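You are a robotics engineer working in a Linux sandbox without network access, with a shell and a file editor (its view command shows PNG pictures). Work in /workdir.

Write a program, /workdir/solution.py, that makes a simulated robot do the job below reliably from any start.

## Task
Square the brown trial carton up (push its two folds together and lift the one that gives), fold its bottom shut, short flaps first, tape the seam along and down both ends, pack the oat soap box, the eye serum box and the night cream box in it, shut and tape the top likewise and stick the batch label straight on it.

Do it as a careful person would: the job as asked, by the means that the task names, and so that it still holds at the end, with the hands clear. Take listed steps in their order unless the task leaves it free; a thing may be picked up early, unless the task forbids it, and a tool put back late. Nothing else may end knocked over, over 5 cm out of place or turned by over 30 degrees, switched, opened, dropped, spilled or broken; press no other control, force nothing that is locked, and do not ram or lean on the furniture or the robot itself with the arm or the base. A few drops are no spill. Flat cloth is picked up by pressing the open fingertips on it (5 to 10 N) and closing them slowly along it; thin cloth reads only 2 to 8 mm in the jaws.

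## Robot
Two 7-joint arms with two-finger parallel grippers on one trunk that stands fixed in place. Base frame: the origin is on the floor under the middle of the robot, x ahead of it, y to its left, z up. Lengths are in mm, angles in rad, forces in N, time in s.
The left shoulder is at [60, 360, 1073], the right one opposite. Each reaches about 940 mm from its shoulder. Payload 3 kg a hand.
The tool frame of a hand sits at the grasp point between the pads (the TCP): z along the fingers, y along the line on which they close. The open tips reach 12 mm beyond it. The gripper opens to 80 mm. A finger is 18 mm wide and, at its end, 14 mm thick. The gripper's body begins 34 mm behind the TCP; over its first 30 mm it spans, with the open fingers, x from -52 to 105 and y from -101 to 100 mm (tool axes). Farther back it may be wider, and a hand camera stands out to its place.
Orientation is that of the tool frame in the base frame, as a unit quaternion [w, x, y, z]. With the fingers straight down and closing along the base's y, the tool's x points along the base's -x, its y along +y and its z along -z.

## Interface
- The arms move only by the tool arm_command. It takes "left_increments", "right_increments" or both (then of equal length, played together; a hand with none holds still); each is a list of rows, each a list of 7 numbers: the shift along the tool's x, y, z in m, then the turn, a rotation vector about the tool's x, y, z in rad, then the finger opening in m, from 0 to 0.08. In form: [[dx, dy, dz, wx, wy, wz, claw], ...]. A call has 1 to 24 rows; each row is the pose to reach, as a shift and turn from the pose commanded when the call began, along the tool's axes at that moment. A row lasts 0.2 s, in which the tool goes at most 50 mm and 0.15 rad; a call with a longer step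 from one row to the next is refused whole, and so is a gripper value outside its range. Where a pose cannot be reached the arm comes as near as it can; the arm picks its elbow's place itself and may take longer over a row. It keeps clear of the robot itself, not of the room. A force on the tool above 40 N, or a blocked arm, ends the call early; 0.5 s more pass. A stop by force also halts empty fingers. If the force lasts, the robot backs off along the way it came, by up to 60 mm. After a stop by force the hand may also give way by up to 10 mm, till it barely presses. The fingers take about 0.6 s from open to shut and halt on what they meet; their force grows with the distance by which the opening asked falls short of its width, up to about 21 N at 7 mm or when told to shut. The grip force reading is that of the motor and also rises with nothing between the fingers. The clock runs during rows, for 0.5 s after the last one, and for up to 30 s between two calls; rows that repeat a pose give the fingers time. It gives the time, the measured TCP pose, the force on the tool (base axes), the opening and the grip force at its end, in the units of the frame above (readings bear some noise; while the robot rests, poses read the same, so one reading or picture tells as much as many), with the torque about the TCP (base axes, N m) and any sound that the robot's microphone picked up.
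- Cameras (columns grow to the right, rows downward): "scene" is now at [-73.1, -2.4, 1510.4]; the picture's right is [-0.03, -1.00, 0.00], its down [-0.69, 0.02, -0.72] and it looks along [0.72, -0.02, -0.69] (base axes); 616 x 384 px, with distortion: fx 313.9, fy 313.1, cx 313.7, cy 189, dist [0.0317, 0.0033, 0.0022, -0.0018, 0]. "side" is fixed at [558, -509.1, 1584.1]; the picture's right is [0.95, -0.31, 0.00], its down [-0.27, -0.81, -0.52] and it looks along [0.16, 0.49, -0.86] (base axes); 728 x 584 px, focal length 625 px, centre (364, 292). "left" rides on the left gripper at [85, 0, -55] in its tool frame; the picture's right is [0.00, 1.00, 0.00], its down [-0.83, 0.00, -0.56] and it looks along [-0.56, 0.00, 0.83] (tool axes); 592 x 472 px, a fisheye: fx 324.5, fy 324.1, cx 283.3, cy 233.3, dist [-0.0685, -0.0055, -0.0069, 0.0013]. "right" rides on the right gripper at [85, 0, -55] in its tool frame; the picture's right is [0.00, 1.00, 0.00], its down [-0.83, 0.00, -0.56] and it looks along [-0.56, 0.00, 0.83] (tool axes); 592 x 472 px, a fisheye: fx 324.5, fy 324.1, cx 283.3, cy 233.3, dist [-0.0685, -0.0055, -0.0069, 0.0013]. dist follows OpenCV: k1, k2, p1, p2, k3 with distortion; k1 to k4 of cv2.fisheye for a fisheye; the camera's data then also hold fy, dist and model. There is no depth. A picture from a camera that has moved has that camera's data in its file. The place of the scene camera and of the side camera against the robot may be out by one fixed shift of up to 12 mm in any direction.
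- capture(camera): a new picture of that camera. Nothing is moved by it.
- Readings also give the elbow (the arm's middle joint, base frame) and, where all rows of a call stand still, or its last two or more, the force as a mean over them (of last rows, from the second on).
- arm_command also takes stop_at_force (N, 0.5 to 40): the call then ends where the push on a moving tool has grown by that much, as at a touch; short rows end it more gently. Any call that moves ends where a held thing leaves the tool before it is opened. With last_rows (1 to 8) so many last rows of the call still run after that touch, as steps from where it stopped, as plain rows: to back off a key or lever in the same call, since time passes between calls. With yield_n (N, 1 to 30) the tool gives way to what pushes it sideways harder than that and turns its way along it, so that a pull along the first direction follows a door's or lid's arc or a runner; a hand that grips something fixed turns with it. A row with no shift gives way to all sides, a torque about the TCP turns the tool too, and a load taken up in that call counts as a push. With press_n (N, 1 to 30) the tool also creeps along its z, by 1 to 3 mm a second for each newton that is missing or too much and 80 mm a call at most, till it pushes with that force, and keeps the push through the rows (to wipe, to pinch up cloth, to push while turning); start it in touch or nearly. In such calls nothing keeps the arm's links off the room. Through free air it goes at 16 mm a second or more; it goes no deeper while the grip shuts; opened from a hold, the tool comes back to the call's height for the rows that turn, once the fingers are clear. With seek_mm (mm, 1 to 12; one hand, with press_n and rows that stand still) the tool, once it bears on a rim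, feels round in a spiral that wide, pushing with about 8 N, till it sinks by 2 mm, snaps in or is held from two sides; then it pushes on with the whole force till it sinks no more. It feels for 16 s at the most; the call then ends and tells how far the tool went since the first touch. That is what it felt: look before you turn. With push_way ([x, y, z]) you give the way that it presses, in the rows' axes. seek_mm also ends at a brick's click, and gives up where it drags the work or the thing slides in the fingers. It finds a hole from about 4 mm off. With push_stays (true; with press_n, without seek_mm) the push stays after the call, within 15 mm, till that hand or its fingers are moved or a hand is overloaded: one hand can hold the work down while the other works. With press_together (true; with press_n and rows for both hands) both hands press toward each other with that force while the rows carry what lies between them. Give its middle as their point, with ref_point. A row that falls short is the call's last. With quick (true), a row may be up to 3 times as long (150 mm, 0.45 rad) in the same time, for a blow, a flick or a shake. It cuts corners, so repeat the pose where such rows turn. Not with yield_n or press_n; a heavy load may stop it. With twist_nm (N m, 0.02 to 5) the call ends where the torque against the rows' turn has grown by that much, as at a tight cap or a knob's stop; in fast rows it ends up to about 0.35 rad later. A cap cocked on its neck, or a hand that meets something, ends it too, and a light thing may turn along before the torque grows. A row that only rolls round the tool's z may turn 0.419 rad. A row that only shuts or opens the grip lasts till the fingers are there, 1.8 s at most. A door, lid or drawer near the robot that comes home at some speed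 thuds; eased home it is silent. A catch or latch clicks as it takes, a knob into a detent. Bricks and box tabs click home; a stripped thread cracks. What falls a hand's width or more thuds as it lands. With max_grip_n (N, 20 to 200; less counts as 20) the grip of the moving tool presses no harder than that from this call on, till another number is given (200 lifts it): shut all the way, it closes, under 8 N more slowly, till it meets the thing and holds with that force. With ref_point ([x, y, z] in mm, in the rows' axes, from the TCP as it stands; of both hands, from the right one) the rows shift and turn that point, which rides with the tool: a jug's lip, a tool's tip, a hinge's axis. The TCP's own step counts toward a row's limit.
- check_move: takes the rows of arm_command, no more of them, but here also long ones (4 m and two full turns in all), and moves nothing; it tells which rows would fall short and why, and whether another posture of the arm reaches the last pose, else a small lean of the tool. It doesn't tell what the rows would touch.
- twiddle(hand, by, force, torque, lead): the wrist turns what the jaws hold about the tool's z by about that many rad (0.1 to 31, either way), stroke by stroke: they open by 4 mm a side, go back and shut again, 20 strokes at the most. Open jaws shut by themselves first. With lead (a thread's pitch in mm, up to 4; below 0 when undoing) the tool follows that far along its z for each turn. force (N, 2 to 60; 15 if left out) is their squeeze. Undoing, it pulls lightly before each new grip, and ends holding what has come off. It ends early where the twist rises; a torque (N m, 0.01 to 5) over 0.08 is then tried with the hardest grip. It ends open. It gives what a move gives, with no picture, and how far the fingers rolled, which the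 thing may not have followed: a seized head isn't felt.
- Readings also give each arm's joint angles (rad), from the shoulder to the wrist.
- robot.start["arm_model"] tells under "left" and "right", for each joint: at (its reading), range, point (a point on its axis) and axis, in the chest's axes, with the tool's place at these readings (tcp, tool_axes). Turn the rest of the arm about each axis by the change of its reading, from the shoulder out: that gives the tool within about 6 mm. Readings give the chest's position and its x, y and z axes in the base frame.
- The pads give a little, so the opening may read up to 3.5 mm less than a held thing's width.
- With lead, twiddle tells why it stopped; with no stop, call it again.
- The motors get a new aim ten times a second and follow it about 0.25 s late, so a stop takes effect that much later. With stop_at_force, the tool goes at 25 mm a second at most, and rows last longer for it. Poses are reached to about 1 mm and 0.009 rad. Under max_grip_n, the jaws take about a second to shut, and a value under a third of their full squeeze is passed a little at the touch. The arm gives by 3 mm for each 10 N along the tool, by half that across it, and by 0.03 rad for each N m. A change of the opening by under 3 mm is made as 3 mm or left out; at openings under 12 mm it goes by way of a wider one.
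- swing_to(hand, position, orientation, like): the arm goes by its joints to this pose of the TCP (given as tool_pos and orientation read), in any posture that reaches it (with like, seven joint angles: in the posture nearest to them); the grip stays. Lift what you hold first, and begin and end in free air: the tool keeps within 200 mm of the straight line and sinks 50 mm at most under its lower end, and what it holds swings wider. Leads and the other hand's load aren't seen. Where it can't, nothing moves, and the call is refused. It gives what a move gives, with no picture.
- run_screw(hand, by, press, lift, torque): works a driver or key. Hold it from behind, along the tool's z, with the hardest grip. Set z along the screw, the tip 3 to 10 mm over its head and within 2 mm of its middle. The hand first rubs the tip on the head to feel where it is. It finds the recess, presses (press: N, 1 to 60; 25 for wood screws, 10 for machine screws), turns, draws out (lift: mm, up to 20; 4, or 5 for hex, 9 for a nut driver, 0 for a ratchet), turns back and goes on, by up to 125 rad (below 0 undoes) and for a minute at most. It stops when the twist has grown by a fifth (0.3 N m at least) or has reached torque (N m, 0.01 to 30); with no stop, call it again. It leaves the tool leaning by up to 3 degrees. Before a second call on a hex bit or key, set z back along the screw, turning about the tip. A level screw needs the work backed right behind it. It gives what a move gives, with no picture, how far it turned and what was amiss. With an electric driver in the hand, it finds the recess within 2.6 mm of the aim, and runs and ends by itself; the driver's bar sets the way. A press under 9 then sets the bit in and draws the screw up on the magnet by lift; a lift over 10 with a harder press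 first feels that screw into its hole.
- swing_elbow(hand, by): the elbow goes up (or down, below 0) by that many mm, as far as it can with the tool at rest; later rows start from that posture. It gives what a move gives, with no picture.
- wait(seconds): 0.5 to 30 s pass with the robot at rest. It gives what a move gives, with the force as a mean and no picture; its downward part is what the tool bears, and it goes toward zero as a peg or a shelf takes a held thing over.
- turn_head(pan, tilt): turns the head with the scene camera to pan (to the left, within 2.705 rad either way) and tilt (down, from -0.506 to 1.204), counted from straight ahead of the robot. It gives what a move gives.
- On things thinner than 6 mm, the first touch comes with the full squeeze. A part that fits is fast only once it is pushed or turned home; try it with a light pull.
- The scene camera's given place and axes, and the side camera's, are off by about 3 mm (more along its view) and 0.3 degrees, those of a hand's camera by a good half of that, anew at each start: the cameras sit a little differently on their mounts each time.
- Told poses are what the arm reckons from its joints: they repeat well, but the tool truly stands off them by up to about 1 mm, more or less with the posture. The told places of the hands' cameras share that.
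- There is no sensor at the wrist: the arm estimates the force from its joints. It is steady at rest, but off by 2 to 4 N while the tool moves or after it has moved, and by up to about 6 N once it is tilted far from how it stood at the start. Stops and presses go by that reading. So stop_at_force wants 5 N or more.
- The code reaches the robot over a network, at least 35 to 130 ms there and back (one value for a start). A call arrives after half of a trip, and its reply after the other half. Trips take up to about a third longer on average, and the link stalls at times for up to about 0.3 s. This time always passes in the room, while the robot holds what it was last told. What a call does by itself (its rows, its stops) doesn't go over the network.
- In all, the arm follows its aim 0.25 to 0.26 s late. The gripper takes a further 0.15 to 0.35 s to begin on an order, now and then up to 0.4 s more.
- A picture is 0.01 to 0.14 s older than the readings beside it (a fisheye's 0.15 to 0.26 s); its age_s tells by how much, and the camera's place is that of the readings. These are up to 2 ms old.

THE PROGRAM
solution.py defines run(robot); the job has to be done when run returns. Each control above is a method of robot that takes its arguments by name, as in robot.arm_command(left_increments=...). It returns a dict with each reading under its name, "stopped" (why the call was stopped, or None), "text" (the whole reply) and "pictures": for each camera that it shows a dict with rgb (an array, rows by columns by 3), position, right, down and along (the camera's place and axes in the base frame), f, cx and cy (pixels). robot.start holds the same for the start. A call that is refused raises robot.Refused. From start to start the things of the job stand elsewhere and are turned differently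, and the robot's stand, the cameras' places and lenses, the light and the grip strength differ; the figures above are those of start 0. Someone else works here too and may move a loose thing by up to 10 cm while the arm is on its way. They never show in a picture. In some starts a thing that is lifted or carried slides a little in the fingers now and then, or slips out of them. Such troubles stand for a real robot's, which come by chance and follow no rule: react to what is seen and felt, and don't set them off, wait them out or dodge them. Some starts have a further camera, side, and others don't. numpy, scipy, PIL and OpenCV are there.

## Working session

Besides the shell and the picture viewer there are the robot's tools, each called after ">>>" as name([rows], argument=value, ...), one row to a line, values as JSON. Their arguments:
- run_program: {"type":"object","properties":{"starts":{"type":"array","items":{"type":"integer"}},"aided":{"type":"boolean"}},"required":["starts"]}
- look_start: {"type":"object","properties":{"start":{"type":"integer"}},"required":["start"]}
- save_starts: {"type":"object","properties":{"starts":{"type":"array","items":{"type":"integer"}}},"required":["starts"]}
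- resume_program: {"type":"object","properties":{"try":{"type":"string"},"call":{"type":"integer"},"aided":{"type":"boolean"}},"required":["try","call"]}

Start 0 reads:
time_s: 0.0
left_tool_pos: [631.4, 277.8, 993.8]
left_orientation: [0.0, 0.0, 1.0, 0.0]
left_wrist_force: [0.0, 0.0, 0.0]
left_moment: [0.0, 0.0, 0.0]
left_finger_gap: 80.0
left_gripper_force: 0.1
left_joint angles: [0.099, 0.171, 0.045, 2.058, -0.01, 0.913, 0.15]
left_elbow: [194.2, 343.0, 1370.1]
right_tool_pos: [483.9, -235.2, 1003.9]
right_orientation: [-0.001, 0.0, 1.0, 0.0]
right_wrist_force: [0.0, 0.0, 0.0]
right_moment: [0.0, 0.0, 0.0]
right_finger_gap: 80.0
right_gripper_force: 0.0
right_joint angles: [0.155, -0.229, 0.129, 2.51, 0.04, 0.86, 0.257]
right_elbow: [66.0, -348.0, 1399.0]
chest position: [0.0, 0.0, 1073.1]
chest axes: [[1.0, 0.0004, 0.0], [-0.0004, 1.0, 0.0], [0.0, 0.0, 1.0]]
head pan, tilt: [-0.026, 0.764]
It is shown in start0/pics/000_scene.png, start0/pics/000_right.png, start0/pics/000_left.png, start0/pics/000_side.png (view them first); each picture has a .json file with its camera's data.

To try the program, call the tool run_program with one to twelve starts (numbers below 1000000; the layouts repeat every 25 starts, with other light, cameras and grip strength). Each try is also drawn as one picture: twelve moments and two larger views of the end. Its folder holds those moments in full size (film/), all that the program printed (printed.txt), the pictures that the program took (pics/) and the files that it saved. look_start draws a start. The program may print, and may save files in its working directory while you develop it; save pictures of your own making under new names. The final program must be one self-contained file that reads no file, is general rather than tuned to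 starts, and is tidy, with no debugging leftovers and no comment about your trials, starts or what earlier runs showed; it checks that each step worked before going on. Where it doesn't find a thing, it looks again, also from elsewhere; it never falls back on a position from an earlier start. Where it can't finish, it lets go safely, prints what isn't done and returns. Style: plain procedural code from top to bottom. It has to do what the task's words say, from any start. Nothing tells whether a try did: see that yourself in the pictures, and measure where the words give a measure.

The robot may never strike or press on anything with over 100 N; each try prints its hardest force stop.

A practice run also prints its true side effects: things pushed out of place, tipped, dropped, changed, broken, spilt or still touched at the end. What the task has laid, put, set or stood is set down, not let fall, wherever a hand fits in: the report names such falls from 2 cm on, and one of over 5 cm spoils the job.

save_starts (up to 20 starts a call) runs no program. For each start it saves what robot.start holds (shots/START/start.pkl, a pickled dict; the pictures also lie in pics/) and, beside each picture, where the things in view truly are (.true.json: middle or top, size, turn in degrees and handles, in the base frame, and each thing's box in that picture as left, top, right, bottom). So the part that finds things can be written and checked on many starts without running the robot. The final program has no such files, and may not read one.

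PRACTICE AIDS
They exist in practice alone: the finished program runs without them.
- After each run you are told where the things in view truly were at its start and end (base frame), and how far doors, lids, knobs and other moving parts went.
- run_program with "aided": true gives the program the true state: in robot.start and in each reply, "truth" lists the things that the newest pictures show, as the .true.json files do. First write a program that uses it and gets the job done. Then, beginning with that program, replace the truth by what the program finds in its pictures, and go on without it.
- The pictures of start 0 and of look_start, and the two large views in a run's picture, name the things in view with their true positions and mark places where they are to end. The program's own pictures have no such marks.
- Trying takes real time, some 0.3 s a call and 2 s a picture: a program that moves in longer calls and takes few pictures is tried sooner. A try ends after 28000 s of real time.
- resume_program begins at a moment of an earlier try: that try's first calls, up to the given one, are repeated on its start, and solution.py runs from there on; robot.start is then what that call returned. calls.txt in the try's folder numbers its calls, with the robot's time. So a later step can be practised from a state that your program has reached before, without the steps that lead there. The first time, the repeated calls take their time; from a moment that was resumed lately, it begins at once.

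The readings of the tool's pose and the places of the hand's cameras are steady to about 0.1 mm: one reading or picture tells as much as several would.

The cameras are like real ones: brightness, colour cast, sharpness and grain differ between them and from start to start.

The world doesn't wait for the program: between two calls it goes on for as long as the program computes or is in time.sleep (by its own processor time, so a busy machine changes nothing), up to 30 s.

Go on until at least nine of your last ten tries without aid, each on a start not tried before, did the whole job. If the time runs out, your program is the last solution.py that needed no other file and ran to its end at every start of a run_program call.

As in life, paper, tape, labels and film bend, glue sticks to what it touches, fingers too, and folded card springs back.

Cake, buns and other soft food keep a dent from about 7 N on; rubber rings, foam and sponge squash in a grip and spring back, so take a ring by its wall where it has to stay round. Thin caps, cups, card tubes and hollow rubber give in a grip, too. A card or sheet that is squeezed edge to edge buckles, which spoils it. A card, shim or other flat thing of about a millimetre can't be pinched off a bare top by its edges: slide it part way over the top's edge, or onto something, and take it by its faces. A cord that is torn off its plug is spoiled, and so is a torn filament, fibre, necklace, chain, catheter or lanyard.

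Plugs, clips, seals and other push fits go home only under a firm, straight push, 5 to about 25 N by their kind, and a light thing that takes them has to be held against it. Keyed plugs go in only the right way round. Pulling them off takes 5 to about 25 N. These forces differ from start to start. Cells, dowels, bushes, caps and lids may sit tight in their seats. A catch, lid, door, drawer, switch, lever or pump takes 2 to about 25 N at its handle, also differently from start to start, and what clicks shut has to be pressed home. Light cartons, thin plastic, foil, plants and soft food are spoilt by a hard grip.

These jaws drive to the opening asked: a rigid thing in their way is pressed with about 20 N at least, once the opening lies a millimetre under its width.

```bash
cd /workdir; ls -laR . | head -50; cat start0/pics/*.json; nproc; free -g; python3 -V
```

```text
.:
total 16
drwxr-xr-x  4 agent agent 4096 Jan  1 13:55 .
drwxr-xr-x 22 root  root  4096 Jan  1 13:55 ..
drwxr-xr-x  2 agent agent 4096 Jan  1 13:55 pics
drwxr-xr-x  3 agent agent 4096 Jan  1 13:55 start0

./pics:
total 8
drwxr-xr-x 2 agent agent 4096 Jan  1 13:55 .
drwxr-xr-x 4 agent agent 4096 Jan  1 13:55 ..

./start0:
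total 12
drwxr-xr-x 3 agent agent 4096 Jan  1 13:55 .
drwxr-xr-x 4 agent agent 4096 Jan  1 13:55 ..
drwxr-xr-x 2 agent agent 4096 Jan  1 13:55 pics

./start0/pics:
total 1728
drwxr-xr-x 2 agent agent   4096 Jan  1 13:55 .
drwxr-xr-x 3 agent agent   4096 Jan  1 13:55 ..
-rw-r--r-- 1 agent agent    269 Jan  1  1970 000_left.json
-rw-r--r-- 1 agent agent 320993 Jan  1  1970 000_left.png
-rw-r--r-- 1 agent agent    270 Jan  1  1970 000_right.json
-rw-r--r-- 1 agent agent 402859 Jan  1  1970 000_right.png
-rw-r--r-- 1 agent agent    274 Jan  1  1970 000_scene.json
-rw-r--r-- 1 agent agent 327859 Jan  1  1970 000_scene.png
-rw-r--r-- 1 agent agent    196 Jan  1  1970 000_side.json
-rw-r--r-- 1 agent agent 681885 Jan  1  1970 000_side.png
{"position": [546.7, 276.2, 1049.3], "right": [-0.0027, 1.0, -0.0006], "down": [0.827, 0.0026, 0.5622], "along": [0.5622, 0.001, -0.827], "f": 324.5, "cx": 283.3, "cy": 233.3, "fy": 324.1, "dist": [-0.0685, -0.0055, -0.0069, 0.0013], "model": "fisheye", "age_s": 0.243}{"position": [397.9, -236.0, 1059.9], "right": [-0.0014, 1.0, -0.0], "down": [0.8276, 0.0011, 0.5612], "along": [0.5612, 0.0008, -0.8276], "f": 324.5, "cx": 283.3, "cy": 233.3, "fy": 324.1, "dist": [-0.0685, -0.0055, -0.0069, 0.0013], "model": "fisheye", "age_s": 0.176}{"position": [-73.1, -2.4, 1510.4], "right": [-0.0255, -0.9997, 0.0], "down": [-0.6923, 0.0177, -0.7214], "along": [0.7212, -0.0184, -0.6925], "f": 313.9, "cx": 313.7, "cy": 189.0, "fy": 313.1, "dist": [0.0317, 0.0033, 0.0022, -0.0018, 0], "model": "radial", "age_s": 0.102}{"position": [558.0, -509.1, 1584.1], "right": [0.9504, -0.3112, 0.0], "down": [-0.2663, -0.8132, -0.5174], "along": [0.161, 0.4918, -0.8557], "f": 625.0, "cx": 364.0, "cy": 292.0, "age_s": 0.083}2
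               total        used        free      shared  buff/cache   available
Mem:               3           0           3           0           0           3
Swap:              0           0           0
Python 3.13.15
```

View /workdir/start0/pics/000_scene.png

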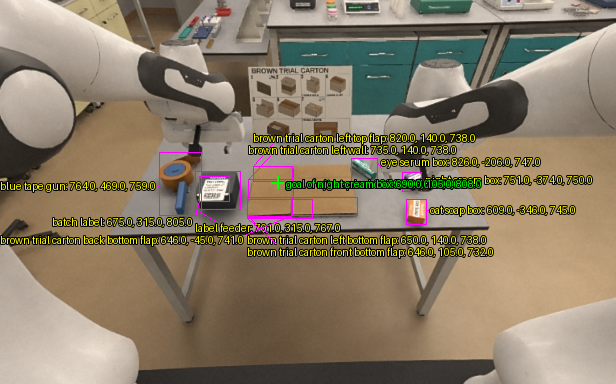

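View /workdir/start0/pics/000_side.png

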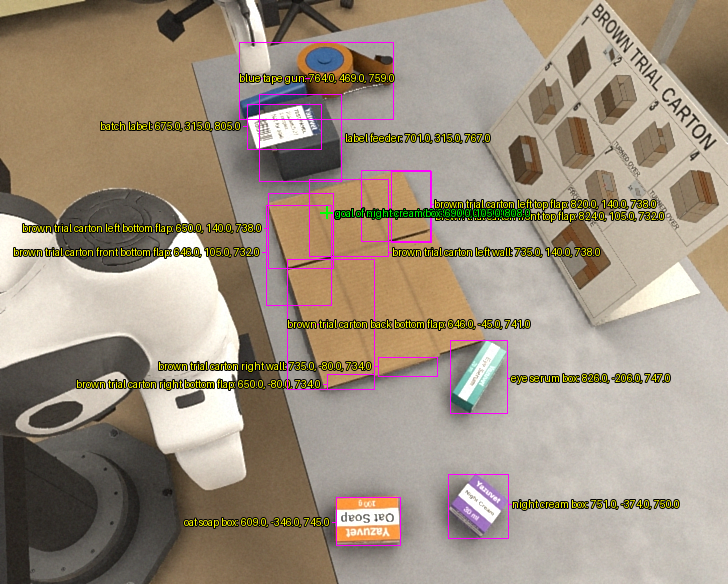

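View /workdir/start0/pics/000_left.png

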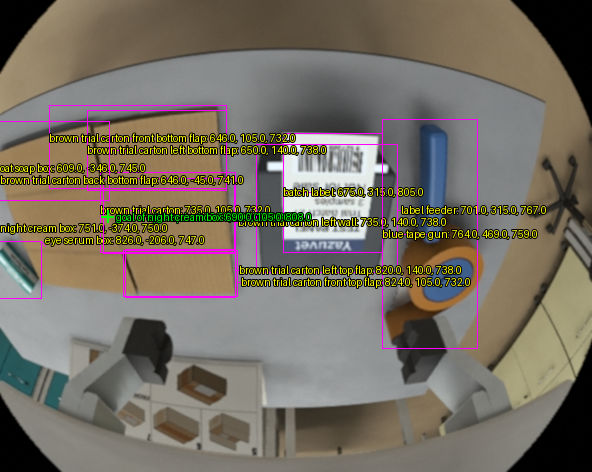

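View /workdir/start0/pics/000_right.png

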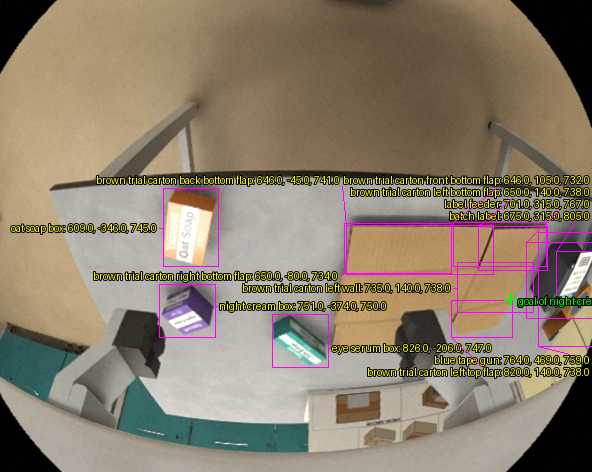

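>>> save_starts(starts=[0,1,2,3,4,5,6,7,8,9,10,11,12,13,14,15,16,17,18,19])

```text
shots/0: start.pkl, pics/000_scene.true.json, pics/000_right.true.json, pics/000_left.true.json, pics/000_side.true.json
shots/1: start.pkl, pics/000_scene.true.json, pics/000_right.true.json, pics/000_left.true.json, pics/000_side.true.json
shots/2: start.pkl, pics/000_scene.true.json, pics/000_right.true.json, pics/000_left.true.json, pics/000_side.true.json
shots/3: start.pkl, pics/000_scene.true.json, pics/000_right.true.json, pics/000_left.true.json, pics/000_side.true.json
shots/4: start.pkl, pics/000_scene.true.json, pics/000_right.true.json, pics/000_left.true.json, pics/000_side.true.json
shots/5: start.pkl, pics/000_scene.true.json, pics/000_right.true.json, pics/000_left.true.json, pics/000_side.true.json
shots/6: start.pkl, pics/000_scene.true.json, pics/000_right.true.json, pics/000_left.true.json, pics/000_side.true.json
shots/7: start.pkl, pics/000_scene.true.json, pics/000_right.true.json, pics/000_left.true.json, pics/000_side.true.json
shots/8: start.pkl, pics/000_scene.true.json, pics/000_right.true.json, pics/000_left.true.json, pics/000_side.true.json
shots/9: start.pkl, pics/000_scene.true.json, pics/000_right.true.json, pics/000_left.true.json, pics/000_side.true.json
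shots/10: start.pkl, pics/000_scene.true.json, pics/000_right.true.json, pics/000_left.true.json, pics/000_side.true.json
shots/11: start.pkl, pics/000_scene.true.json, pics/000_right.true.json, pics/000_left.true.json, pics/000_side.true.json
shots/12: start.pkl, pics/000_scene.true.json, pics/000_right.true.json, pics/000_left.true.json, pics/000_side.true.json
shots/13: start.pkl, pics/000_scene.true.json, pics/000_right.true.json, pics/000_left.true.json, pics/000_side.true.json
shots/14: start.pkl, pics/000_scene.true.json, pics/000_right.true.json, pics/000_left.true.json, pics/000_side.true.json
shots/15: start.pkl, pics/000_scene.true.json, pics/000_right.true.json, pics/000_left.true.json, pics/000_side.true.json
shots/16: start.pkl, pics/000_scene.true.json, pics/000_right.true.json, pics/000_left.true.json, pics/000_side.true.json
shots/17: start.pkl, pics/000_scene.true.json, pics/000_right.true.json, pics/000_left.true.json, pics/000_side.true.json
shots/18: start.pkl, pics/000_scene.true.json, pics/000_right.true.json, pics/000_left.true.json, pics/000_side.true.json
shots/19: start.pkl, pics/000_scene.true.json, pics/000_right.true.json, pics/000_left.true.json, pics/000_side.true.json
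```

```bash
cd /workdir; ls shots shots/0 shots/0/pics; cat shots/0/pics/*side*.true.json
```

```text
shots:
0
1
10
11
12
13
14
15
16
17
18
19
2
3
4
5
6
7
8
9

shots/0:
pics
start.pkl

shots/0/pics:
000_left.json
000_left.png
000_left.true.json
000_right.json
000_right.png
000_right.true.json
000_scene.json
000_scene.png
000_scene.true.json
000_side.json
000_side.png
000_side.true.json
{"time_s": 0.0, "things": [{"name": "brown trial carton", "centre": [735.0, 105.0, 732.0], "size": [220.0, 101.0, 4.0], "yaw": -90.0, "tilt": 0, "foot_top_z": [730.0, 733.0]}, {"name": "oat soap box", "centre": [609.0, -346.0, 745.0], "size": [80.0, 52.0, 30.0], "yaw": 164.0, "tilt": 0, "foot_top_z": [730.0, 760.0], "box": [336, 497, 400, 545]}, {"name": "brown trial carton inside", "top": [690.0, 105.0, 808.0], "size": [208.0, 138.0], "yaw": -90.0}, {"name": "eye serum box", "centre": [826.0, -206.0, 747.0], "size": [100.0, 34.0, 34.0], "yaw": -142.0, "tilt": 0, "foot_top_z": [730.0, 764.0], "box": [450, 340, 507, 413]}, {"name": "night cream box", "centre": [751.0, -374.0, 750.0], "size": [52.0, 52.0, 40.0], "yaw": -60.0, "tilt": 0, "foot_top_z": [730.0, 770.0], "box": [448, 474, 508, 538]}, {"name": "batch label", "centre": [675.0, 315.0, 805.0], "size": [76.0, 114.0, 0.0], "yaw": -90.0, "tilt": 0, "foot_top_z": [804.0, 806.0], "box": [247, 104, 321, 149]}, {"name": "label feeder", "centre": [701.0, 315.0, 767.0], "size": [120.0, 118.0, 75.0], "yaw": -90.0, "tilt": 0, "foot_top_z": [730.0, 805.0], "box": [259, 94, 341, 181]}, {"name": "brown trial carton left bottom flap", "centre": [650.0, 140.0, 738.0], "handles": [[620.0, 116.0, 739.0]], "moves": "turns", "axis": [0.0, -1.0, 0.03], "pivot": [688.0, 140.0, 738.0], "now": 0.0, "shut_open": [90.0, 0.0], "box": [268, 193, 333, 268]}, {"name":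 "brown trial carton left wall", "centre": [735.0, 140.0, 738.0], "moves": "turns", "axis": [-1.0, 0.0, 0.0], "pivot": [735.0, 65.0, 739.0], "now": 2.0, "shut_open": [90.0, 0.0], "box": [309, 179, 388, 256]}, {"name": "brown trial carton front bottom flap", "centre": [646.0, 105.0, 732.0], "handles": [[616.0, 141.0, 732.0]], "moves": "turns", "axis": [0.0, 1.0, 0.0], "pivot": [684.0, 105.0, 732.0], "now": 0.0, "shut_open": [90.0, 0.0], "box": [266, 205, 331, 305]}, {"name": "blue tape gun", "centre": [764.0, 469.0, 759.0], "size": [307.0, 125.0, 58.0], "yaw": 10.0, "tilt": 0, "foot_top_z": [730.0, 788.0], "handles": [[675.0, 436.0, 759.0]], "box": [239, 42, 393, 119]}, {"name": "brown trial carton left top flap", "centre": [820.0, 140.0, 738.0], "handles": [[850.0, 140.0, 738.0]], "moves": "turns", "axis": [0.0, 1.0, -0.03], "pivot": [782.0, 140.0, 738.0], "now": 0.0, "shut_open": [90.0, 0.0], "box": [361, 170, 430, 241]}, {"name": "brown trial carton right bottom flap", "centre": [650.0, -80.0, 734.0], "handles": [[620.0, -56.0, 734.0]], "moves": "turns", "axis": [0.0, 1.0, -0.03], "pivot": [688.0, -80.0, 734.0], "now": -0.0, "shut_open": [90.0, 0.0], "box": [327, 374, 374, 389]}, {"name": "brown trial carton back bottom flap", "centre": [646.0, -45.0, 741.0], "handles": [[616.0, -80.0, 741.0]], "moves": "turns", "axis": [0.0, -1.0, 0.0], "pivot": [684.0, -45.0, 741.0], "now": 0.0, "shut_open": [90.0, 0.0], "box": [287, 259, 374, 389]}, {"name": "brown trial carton front top flap", "centre": [824.0, 105.0, 732.0], "handles": [[854.0, 105.0, 732.0]], "moves": "turns", "axis": [0.0, -1.0, 0.0], "pivot": [786.0, 105.0, 732.0], "now": 0.0, "shut_open": [90.0, 0.0], "box": [391, 171, 431, 242]}, {"name": "brown trial carton right wall", "centre": [735.0, -80.0, 734.0], "moves":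 "turns", "axis": [-1.0, 0.0, 0.0], "pivot": [735.0, -5.0, 733.0], "now": 2.0, "shut_open": [90.0, 0.0], "box": [378, 357, 437, 376]}]}
```

>>> save_starts(starts=[20,21,22,23,24,25,26,27,28,29])

```text
shots/20: start.pkl, pics/000_scene.true.json, pics/000_right.true.json, pics/000_left.true.json, pics/000_side.true.json
shots/21: start.pkl, pics/000_scene.true.json, pics/000_right.true.json, pics/000_left.true.json, pics/000_side.true.json
shots/22: start.pkl, pics/000_scene.true.json, pics/000_right.true.json, pics/000_left.true.json, pics/000_side.true.json
shots/23: start.pkl, pics/000_scene.true.json, pics/000_right.true.json, pics/000_left.true.json, pics/000_side.true.json
shots/24: start.pkl, pics/000_scene.true.json, pics/000_right.true.json, pics/000_left.true.json, pics/000_side.true.json
shots/25: start.pkl, pics/000_scene.true.json, pics/000_right.true.json, pics/000_left.true.json, pics/000_side.true.json
shots/26: start.pkl, pics/000_scene.true.json, pics/000_right.true.json, pics/000_left.true.json, pics/000_side.true.json
shots/27: start.pkl, pics/000_scene.true.json, pics/000_right.true.json, pics/000_left.true.json, pics/000_side.true.json
shots/28: start.pkl, pics/000_scene.true.json, pics/000_right.true.json, pics/000_left.true.json, pics/000_side.true.json
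shots/29: start.pkl, pics/000_scene.true.json, pics/000_right.true.json, pics/000_left.true.json, pics/000_side.true.json
```

```bash
cd /workdir; cat > tools_truth.py <<'E'
import json,glob,sys
def truth(s):
    T={}
    for f in sorted(glob.glob(f'/workdir/shots/{s}/pics/*.true.json')):
        for t in json.load(open(f))['things']:
            t=dict(t); t.pop('box',None); T.setdefault(t['name'],t)
    return T
if __name__=='__main__':
    for k,v in sorted(truth(sys.argv[1]).items()): print(v)
E
python3 tools_truth.py 0; python3 - <<'E'
import pickle
d=pickle.load(open('shots/0/start.pkl','rb'))
for k,v in d.items():
    if k=='pictures':
        for c,p in v.items(): print(c,{a:(b if a!='rgb' else b.shape) for a,b in p.items()})
    else: print(k,repr(v))
E
```

```text
{'name': 'batch label', 'centre': [675.0, 315.0, 805.0], 'size': [76.0, 114.0, 0.0], 'yaw': -90.0, 'tilt': 0, 'foot_top_z': [804.0, 806.0]}
{'name': 'blue tape gun', 'centre': [764.0, 469.0, 759.0], 'size': [307.0, 125.0, 58.0], 'yaw': 10.0, 'tilt': 0, 'foot_top_z': [730.0, 788.0], 'handles': [[675.0, 436.0, 759.0]]}
{'name': 'brown trial carton', 'centre': [735.0, 105.0, 732.0], 'size': [220.0, 101.0, 4.0], 'yaw': -90.0, 'tilt': 0, 'foot_top_z': [730.0, 733.0]}
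{'name': 'brown trial carton back bottom flap', 'centre': [646.0, -45.0, 741.0], 'handles': [[616.0, -80.0, 741.0]], 'moves': 'turns', 'axis': [0.0, -1.0, 0.0], 'pivot': [684.0, -45.0, 741.0], 'now': 0.0, 'shut_open': [90.0, 0.0]}
{'name': 'brown trial carton front bottom flap', 'centre': [646.0, 105.0, 732.0], 'handles': [[616.0, 141.0, 732.0]], 'moves': 'turns', 'axis': [0.0, 1.0, 0.0], 'pivot': [684.0, 105.0, 732.0], 'now': 0.0, 'shut_open': [90.0, 0.0]}
{'name': 'brown trial carton front top flap', 'centre': [824.0, 105.0, 732.0], 'handles': [[854.0, 105.0, 732.0]], 'moves': 'turns', 'axis': [0.0, -1.0, 0.0], 'pivot': [786.0, 105.0, 732.0], 'now': 0.0, 'shut_open': [90.0, 0.0]}
{'name': 'brown trial carton inside', 'top': [690.0, 105.0, 808.0], 'size': [208.0, 138.0], 'yaw': -90.0}
{'name': 'brown trial carton left bottom flap', 'centre': [650.0, 140.0, 738.0], 'handles': [[620.0, 116.0, 739.0]], 'moves': 'turns', 'axis': [0.0, -1.0, 0.03], 'pivot': [688.0, 140.0, 738.0], 'now': 0.0, 'shut_open': [90.0, 0.0]}
{'name': 'brown trial carton left top flap', 'centre': [820.0, 140.0, 738.0], 'handles': [[850.0, 140.0, 738.0]], 'moves': 'turns', 'axis': [0.0, 1.0, -0.03], 'pivot': [782.0, 140.0, 738.0], 'now': 0.0, 'shut_open': [90.0, 0.0]}
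{'name': 'brown trial carton left wall', 'centre': [735.0, 140.0, 738.0], 'moves': 'turns', 'axis': [-1.0, 0.0, 0.0], 'pivot': [735.0, 65.0, 739.0], 'now': 2.0, 'shut_open': [90.0, 0.0]}
{'name': 'brown trial carton right bottom flap', 'centre': [650.0, -80.0, 734.0], 'handles': [[620.0, -56.0, 734.0]], 'moves': 'turns', 'axis': [0.0, 1.0, -0.03], 'pivot': [688.0, -80.0, 734.0], 'now': -0.0, 'shut_open': [90.0, 0.0]}
{'name': 'brown trial carton right wall', 'centre': [735.0, -80.0, 734.0], 'moves': 'turns', 'axis': [-1.0, 0.0, 0.0], 'pivot': [735.0, -5.0, 733.0], 'now': 2.0, 'shut_open': [90.0, 0.0]}
{'name': 'eye serum box', 'centre': [826.0, -206.0, 747.0], 'size': [100.0, 34.0, 34.0], 'yaw': -142.0, 'tilt': 0, 'foot_top_z': [730.0, 764.0]}
{'name': 'label feeder', 'centre': [701.0, 315.0, 767.0], 'size': [120.0, 118.0, 75.0], 'yaw': -90.0, 'tilt': 0, 'foot_top_z': [730.0, 805.0]}
{'name': 'night cream box', 'centre': [751.0, -374.0, 750.0], 'size': [52.0, 52.0, 40.0], 'yaw': -60.0, 'tilt': 0, 'foot_top_z': [730.0, 770.0]}
{'name': 'oat soap box', 'centre': [609.0, -346.0, 745.0], 'size': [80.0, 52.0, 30.0], 'yaw': 164.0, 'tilt': 0, 'foot_top_z': [730.0, 760.0]}
stopped None
text 'time_s: 0.0\nleft_tool_pos: [631.4, 277.8, 993.8]\nleft_orientation: [0.0, 0.0, 1.0, 0.0]\nleft_wrist_force: [0.0, 0.0, 0.0]\nleft_moment: [0.0, 0.0, 0.0]\nleft_finger_gap: 80.0\nleft_gripper_force: 0.1\nleft_joint angles: [0.099, 0.171, 0.045, 2.058, -0.01, 0.913, 0.15]\nleft_elbow: [194.2, 343.0, 1370.1]\nright_tool_pos: [483.9, -235.2, 1003.9]\nright_orientation: [-0.001, 0.0, 1.0, 0.0]\nright_wrist_force: [0.0, 0.0, 0.0]\nright_moment: [0.0, 0.0, 0.0]\nright_finger_gap: 80.0\nright_gripper_force: 0.0\nright_joint angles: [0.155, -0.229, 0.129, 2.51, 0.04, 0.86, 0.257]\nright_elbow: [66.0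, -348.0, 1399.0]\nchest position: [0.0, 0.0, 1073.1]\nchest axes: [[1.0, 0.0004, 0.0], [-0.0004, 1.0, 0.0], [0.0, 0.0, 1.0]]\nhead pan, tilt: [-0.026, 0.764]'
time_s 0.0
left_tool_pos [631.4, 277.8, 993.8]
left_orientation [0.0, 0.0, 1.0, 0.0]
left_wrist_force [0.0, 0.0, 0.0]
left_moment [0.0, 0.0, 0.0]
left_finger_gap 80.0
left_gripper_force 0.1
left_joint angles [0.099, 0.171, 0.045, 2.058, -0.01, 0.913, 0.15]
left_elbow [194.2, 343.0, 1370.1]
right_tool_pos [483.9, -235.2, 1003.9]
right_orientation [-0.001, 0.0, 1.0, 0.0]
right_wrist_force [0.0, 0.0, 0.0]
right_moment [0.0, 0.0, 0.0]
right_finger_gap 80.0
right_gripper_force 0.0
right_joint angles [0.155, -0.229, 0.129, 2.51, 0.04, 0.86, 0.257]
right_elbow [66.0, -348.0, 1399.0]
chest position [0.0, 0.0, 1073.1]
chest axes [[1.0, 0.0004, 0.0], [-0.0004, 1.0, 0.0], [0.0, 0.0, 1.0]]
head pan, tilt [-0.026, 0.764]
scene {'position': array([ -73.1,   -2.4, 1510.4]), 'right': array([-0.0255, -0.9997,  0.    ]), 'down': array([-0.6923,  0.0177, -0.7214]), 'along': array([ 0.7212, -0.0184, -0.6925]), 'f': 313.9, 'cx': 313.7, 'cy': 189.0, 'fy': 313.1, 'dist': array([ 0.0317,  0.0033,  0.0022, -0.0018,  0.    ]), 'model': 'radial', 'age_s': 0.102, 'rgb': (384, 616, 3)}
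right {'position': array([ 397.9, -236. , 1059.9]), 'right': array([-0.0014,  1.    , -0.    ]), 'down': array([0.8276, 0.0011, 0.5612]), 'along': array([ 5.612e-01,  8.000e-04, -8.276e-01]), 'f': 324.5, 'cx': 283.3, 'cy': 233.3, 'fy': 324.1, 'dist': array([-0.0685, -0.0055, -0.0069,  0.0013]), 'model': 'fisheye', 'age_s': 0.176, 'rgb': (472, 592, 3)}
left {'position': array([ 546.7,  276.2, 1049.3]), 'right': array([-2.7e-03,  1.0e+00, -6.0e-04]), 'down': array([0.827 , 0.0026, 0.5622]), 'along': array([ 0.5622,  0.001 , -0.827 ]), 'f': 324.5, 'cx': 283.3, 'cy': 233.3, 'fy': 324.1, 'dist': array([-0.0685, -0.0055, -0.0069,  0.0013]), 'model': 'fisheye', 'age_s': 0.243, 'rgb': (472, 592, 3)}
side {'position': array([ 558. , -509.1, 1584.1]), 'right': array([ 0.9504, -0.3112,  0.    ]), 'down': array([-0.2663, -0.8132, -0.5174]), 'along': array([ 0.161 ,  0.4918, -0.8557]), 'f': 625.0, 'cx': 364.0, 'cy': 292.0, 'age_s': 0.083, 'rgb': (584, 728, 3)}
arm_model {'left': {'at': [0.09913, 0.17139, 0.04555, 2.05774, -0.00995, 0.91228, 0.15045], 'range': [[-2.86234, 2.86234], [-1.72788, 1.72788], [-2.86234, 2.86234], [0.10472, 3.03687], [-2.86234, 2.86234], [-0.57596, 3.12414], [-3.64774, 2.07694]], 'point': [[60.0, 360.0, 0.0], [60.0, 360.0, 0.0], [113.6, 354.7, 311.4], [194.0, 342.9, 297.3], [544.5, 290.8, 127.7], [544.5, 290.8, 127.7], [631.5, 277.6, 20.8]], 'axis': [[0.0, 0.0, -1.0], [0.0989, 0.9951, 0.0], [-0.1697, 0.0169, -0.9854], [0.1435, 0.9896, -0.0078], [-0.7823, 0.1182, 0.6116], [0.1495, 0.9888, 0.0001], [-0.0005, 0.0, 1.0]], 'slides': [False, False, False, False, False, False, False], 'tcp': [631.6, 277.6, -79.2], 'tool_axes': [[-1.0, -0.0005, -0.0005], [-0.0005, 1.0, 0.0], [0.0005, 0.0, -1.0]]}, 'right': {'at': [0.15516, -0.22881, 0.13003, 2.50961, 0.03962, 0.8601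, 0.25656], 'range': [[-2.86234, 2.86234], [-1.72788, 1.72788], [-2.86234, 2.86234], [0.10472, 3.03687], [-2.86234, 2.86234], [-0.57596, 3.12414], [-3.64774, 2.07694]], 'point': [[60.0, -360.0, 0.0], [60.0, -360.0, 0.0], [-10.8, -371.1, 307.8], [66.3, -348.2, 326.3], [398.8, -257.6, 138.0], [398.8, -257.6, 138.0], [483.8, -235.3, 30.9]], 'axis': [[0.0, 0.0, 1.0], [-0.1546, 0.988, 0.0], [-0.224, -0.0351, 0.974], [-0.2781, 0.9601, -0.0294], [0.7326, 0.1922, -0.653], [-0.2533, 0.9674, 0.0006], [-0.0011, 0.0003, -1.0]], 'slides': [False, False, False, False, False, False, False], 'tcp': [483.7, -235.3, -69.1], 'tool_axes': [[-1.0, 0.0005, 0.0011], [0.0005, 1.0, 0.0003], [-0.0011, 0.0003, -1.0]]}}
```

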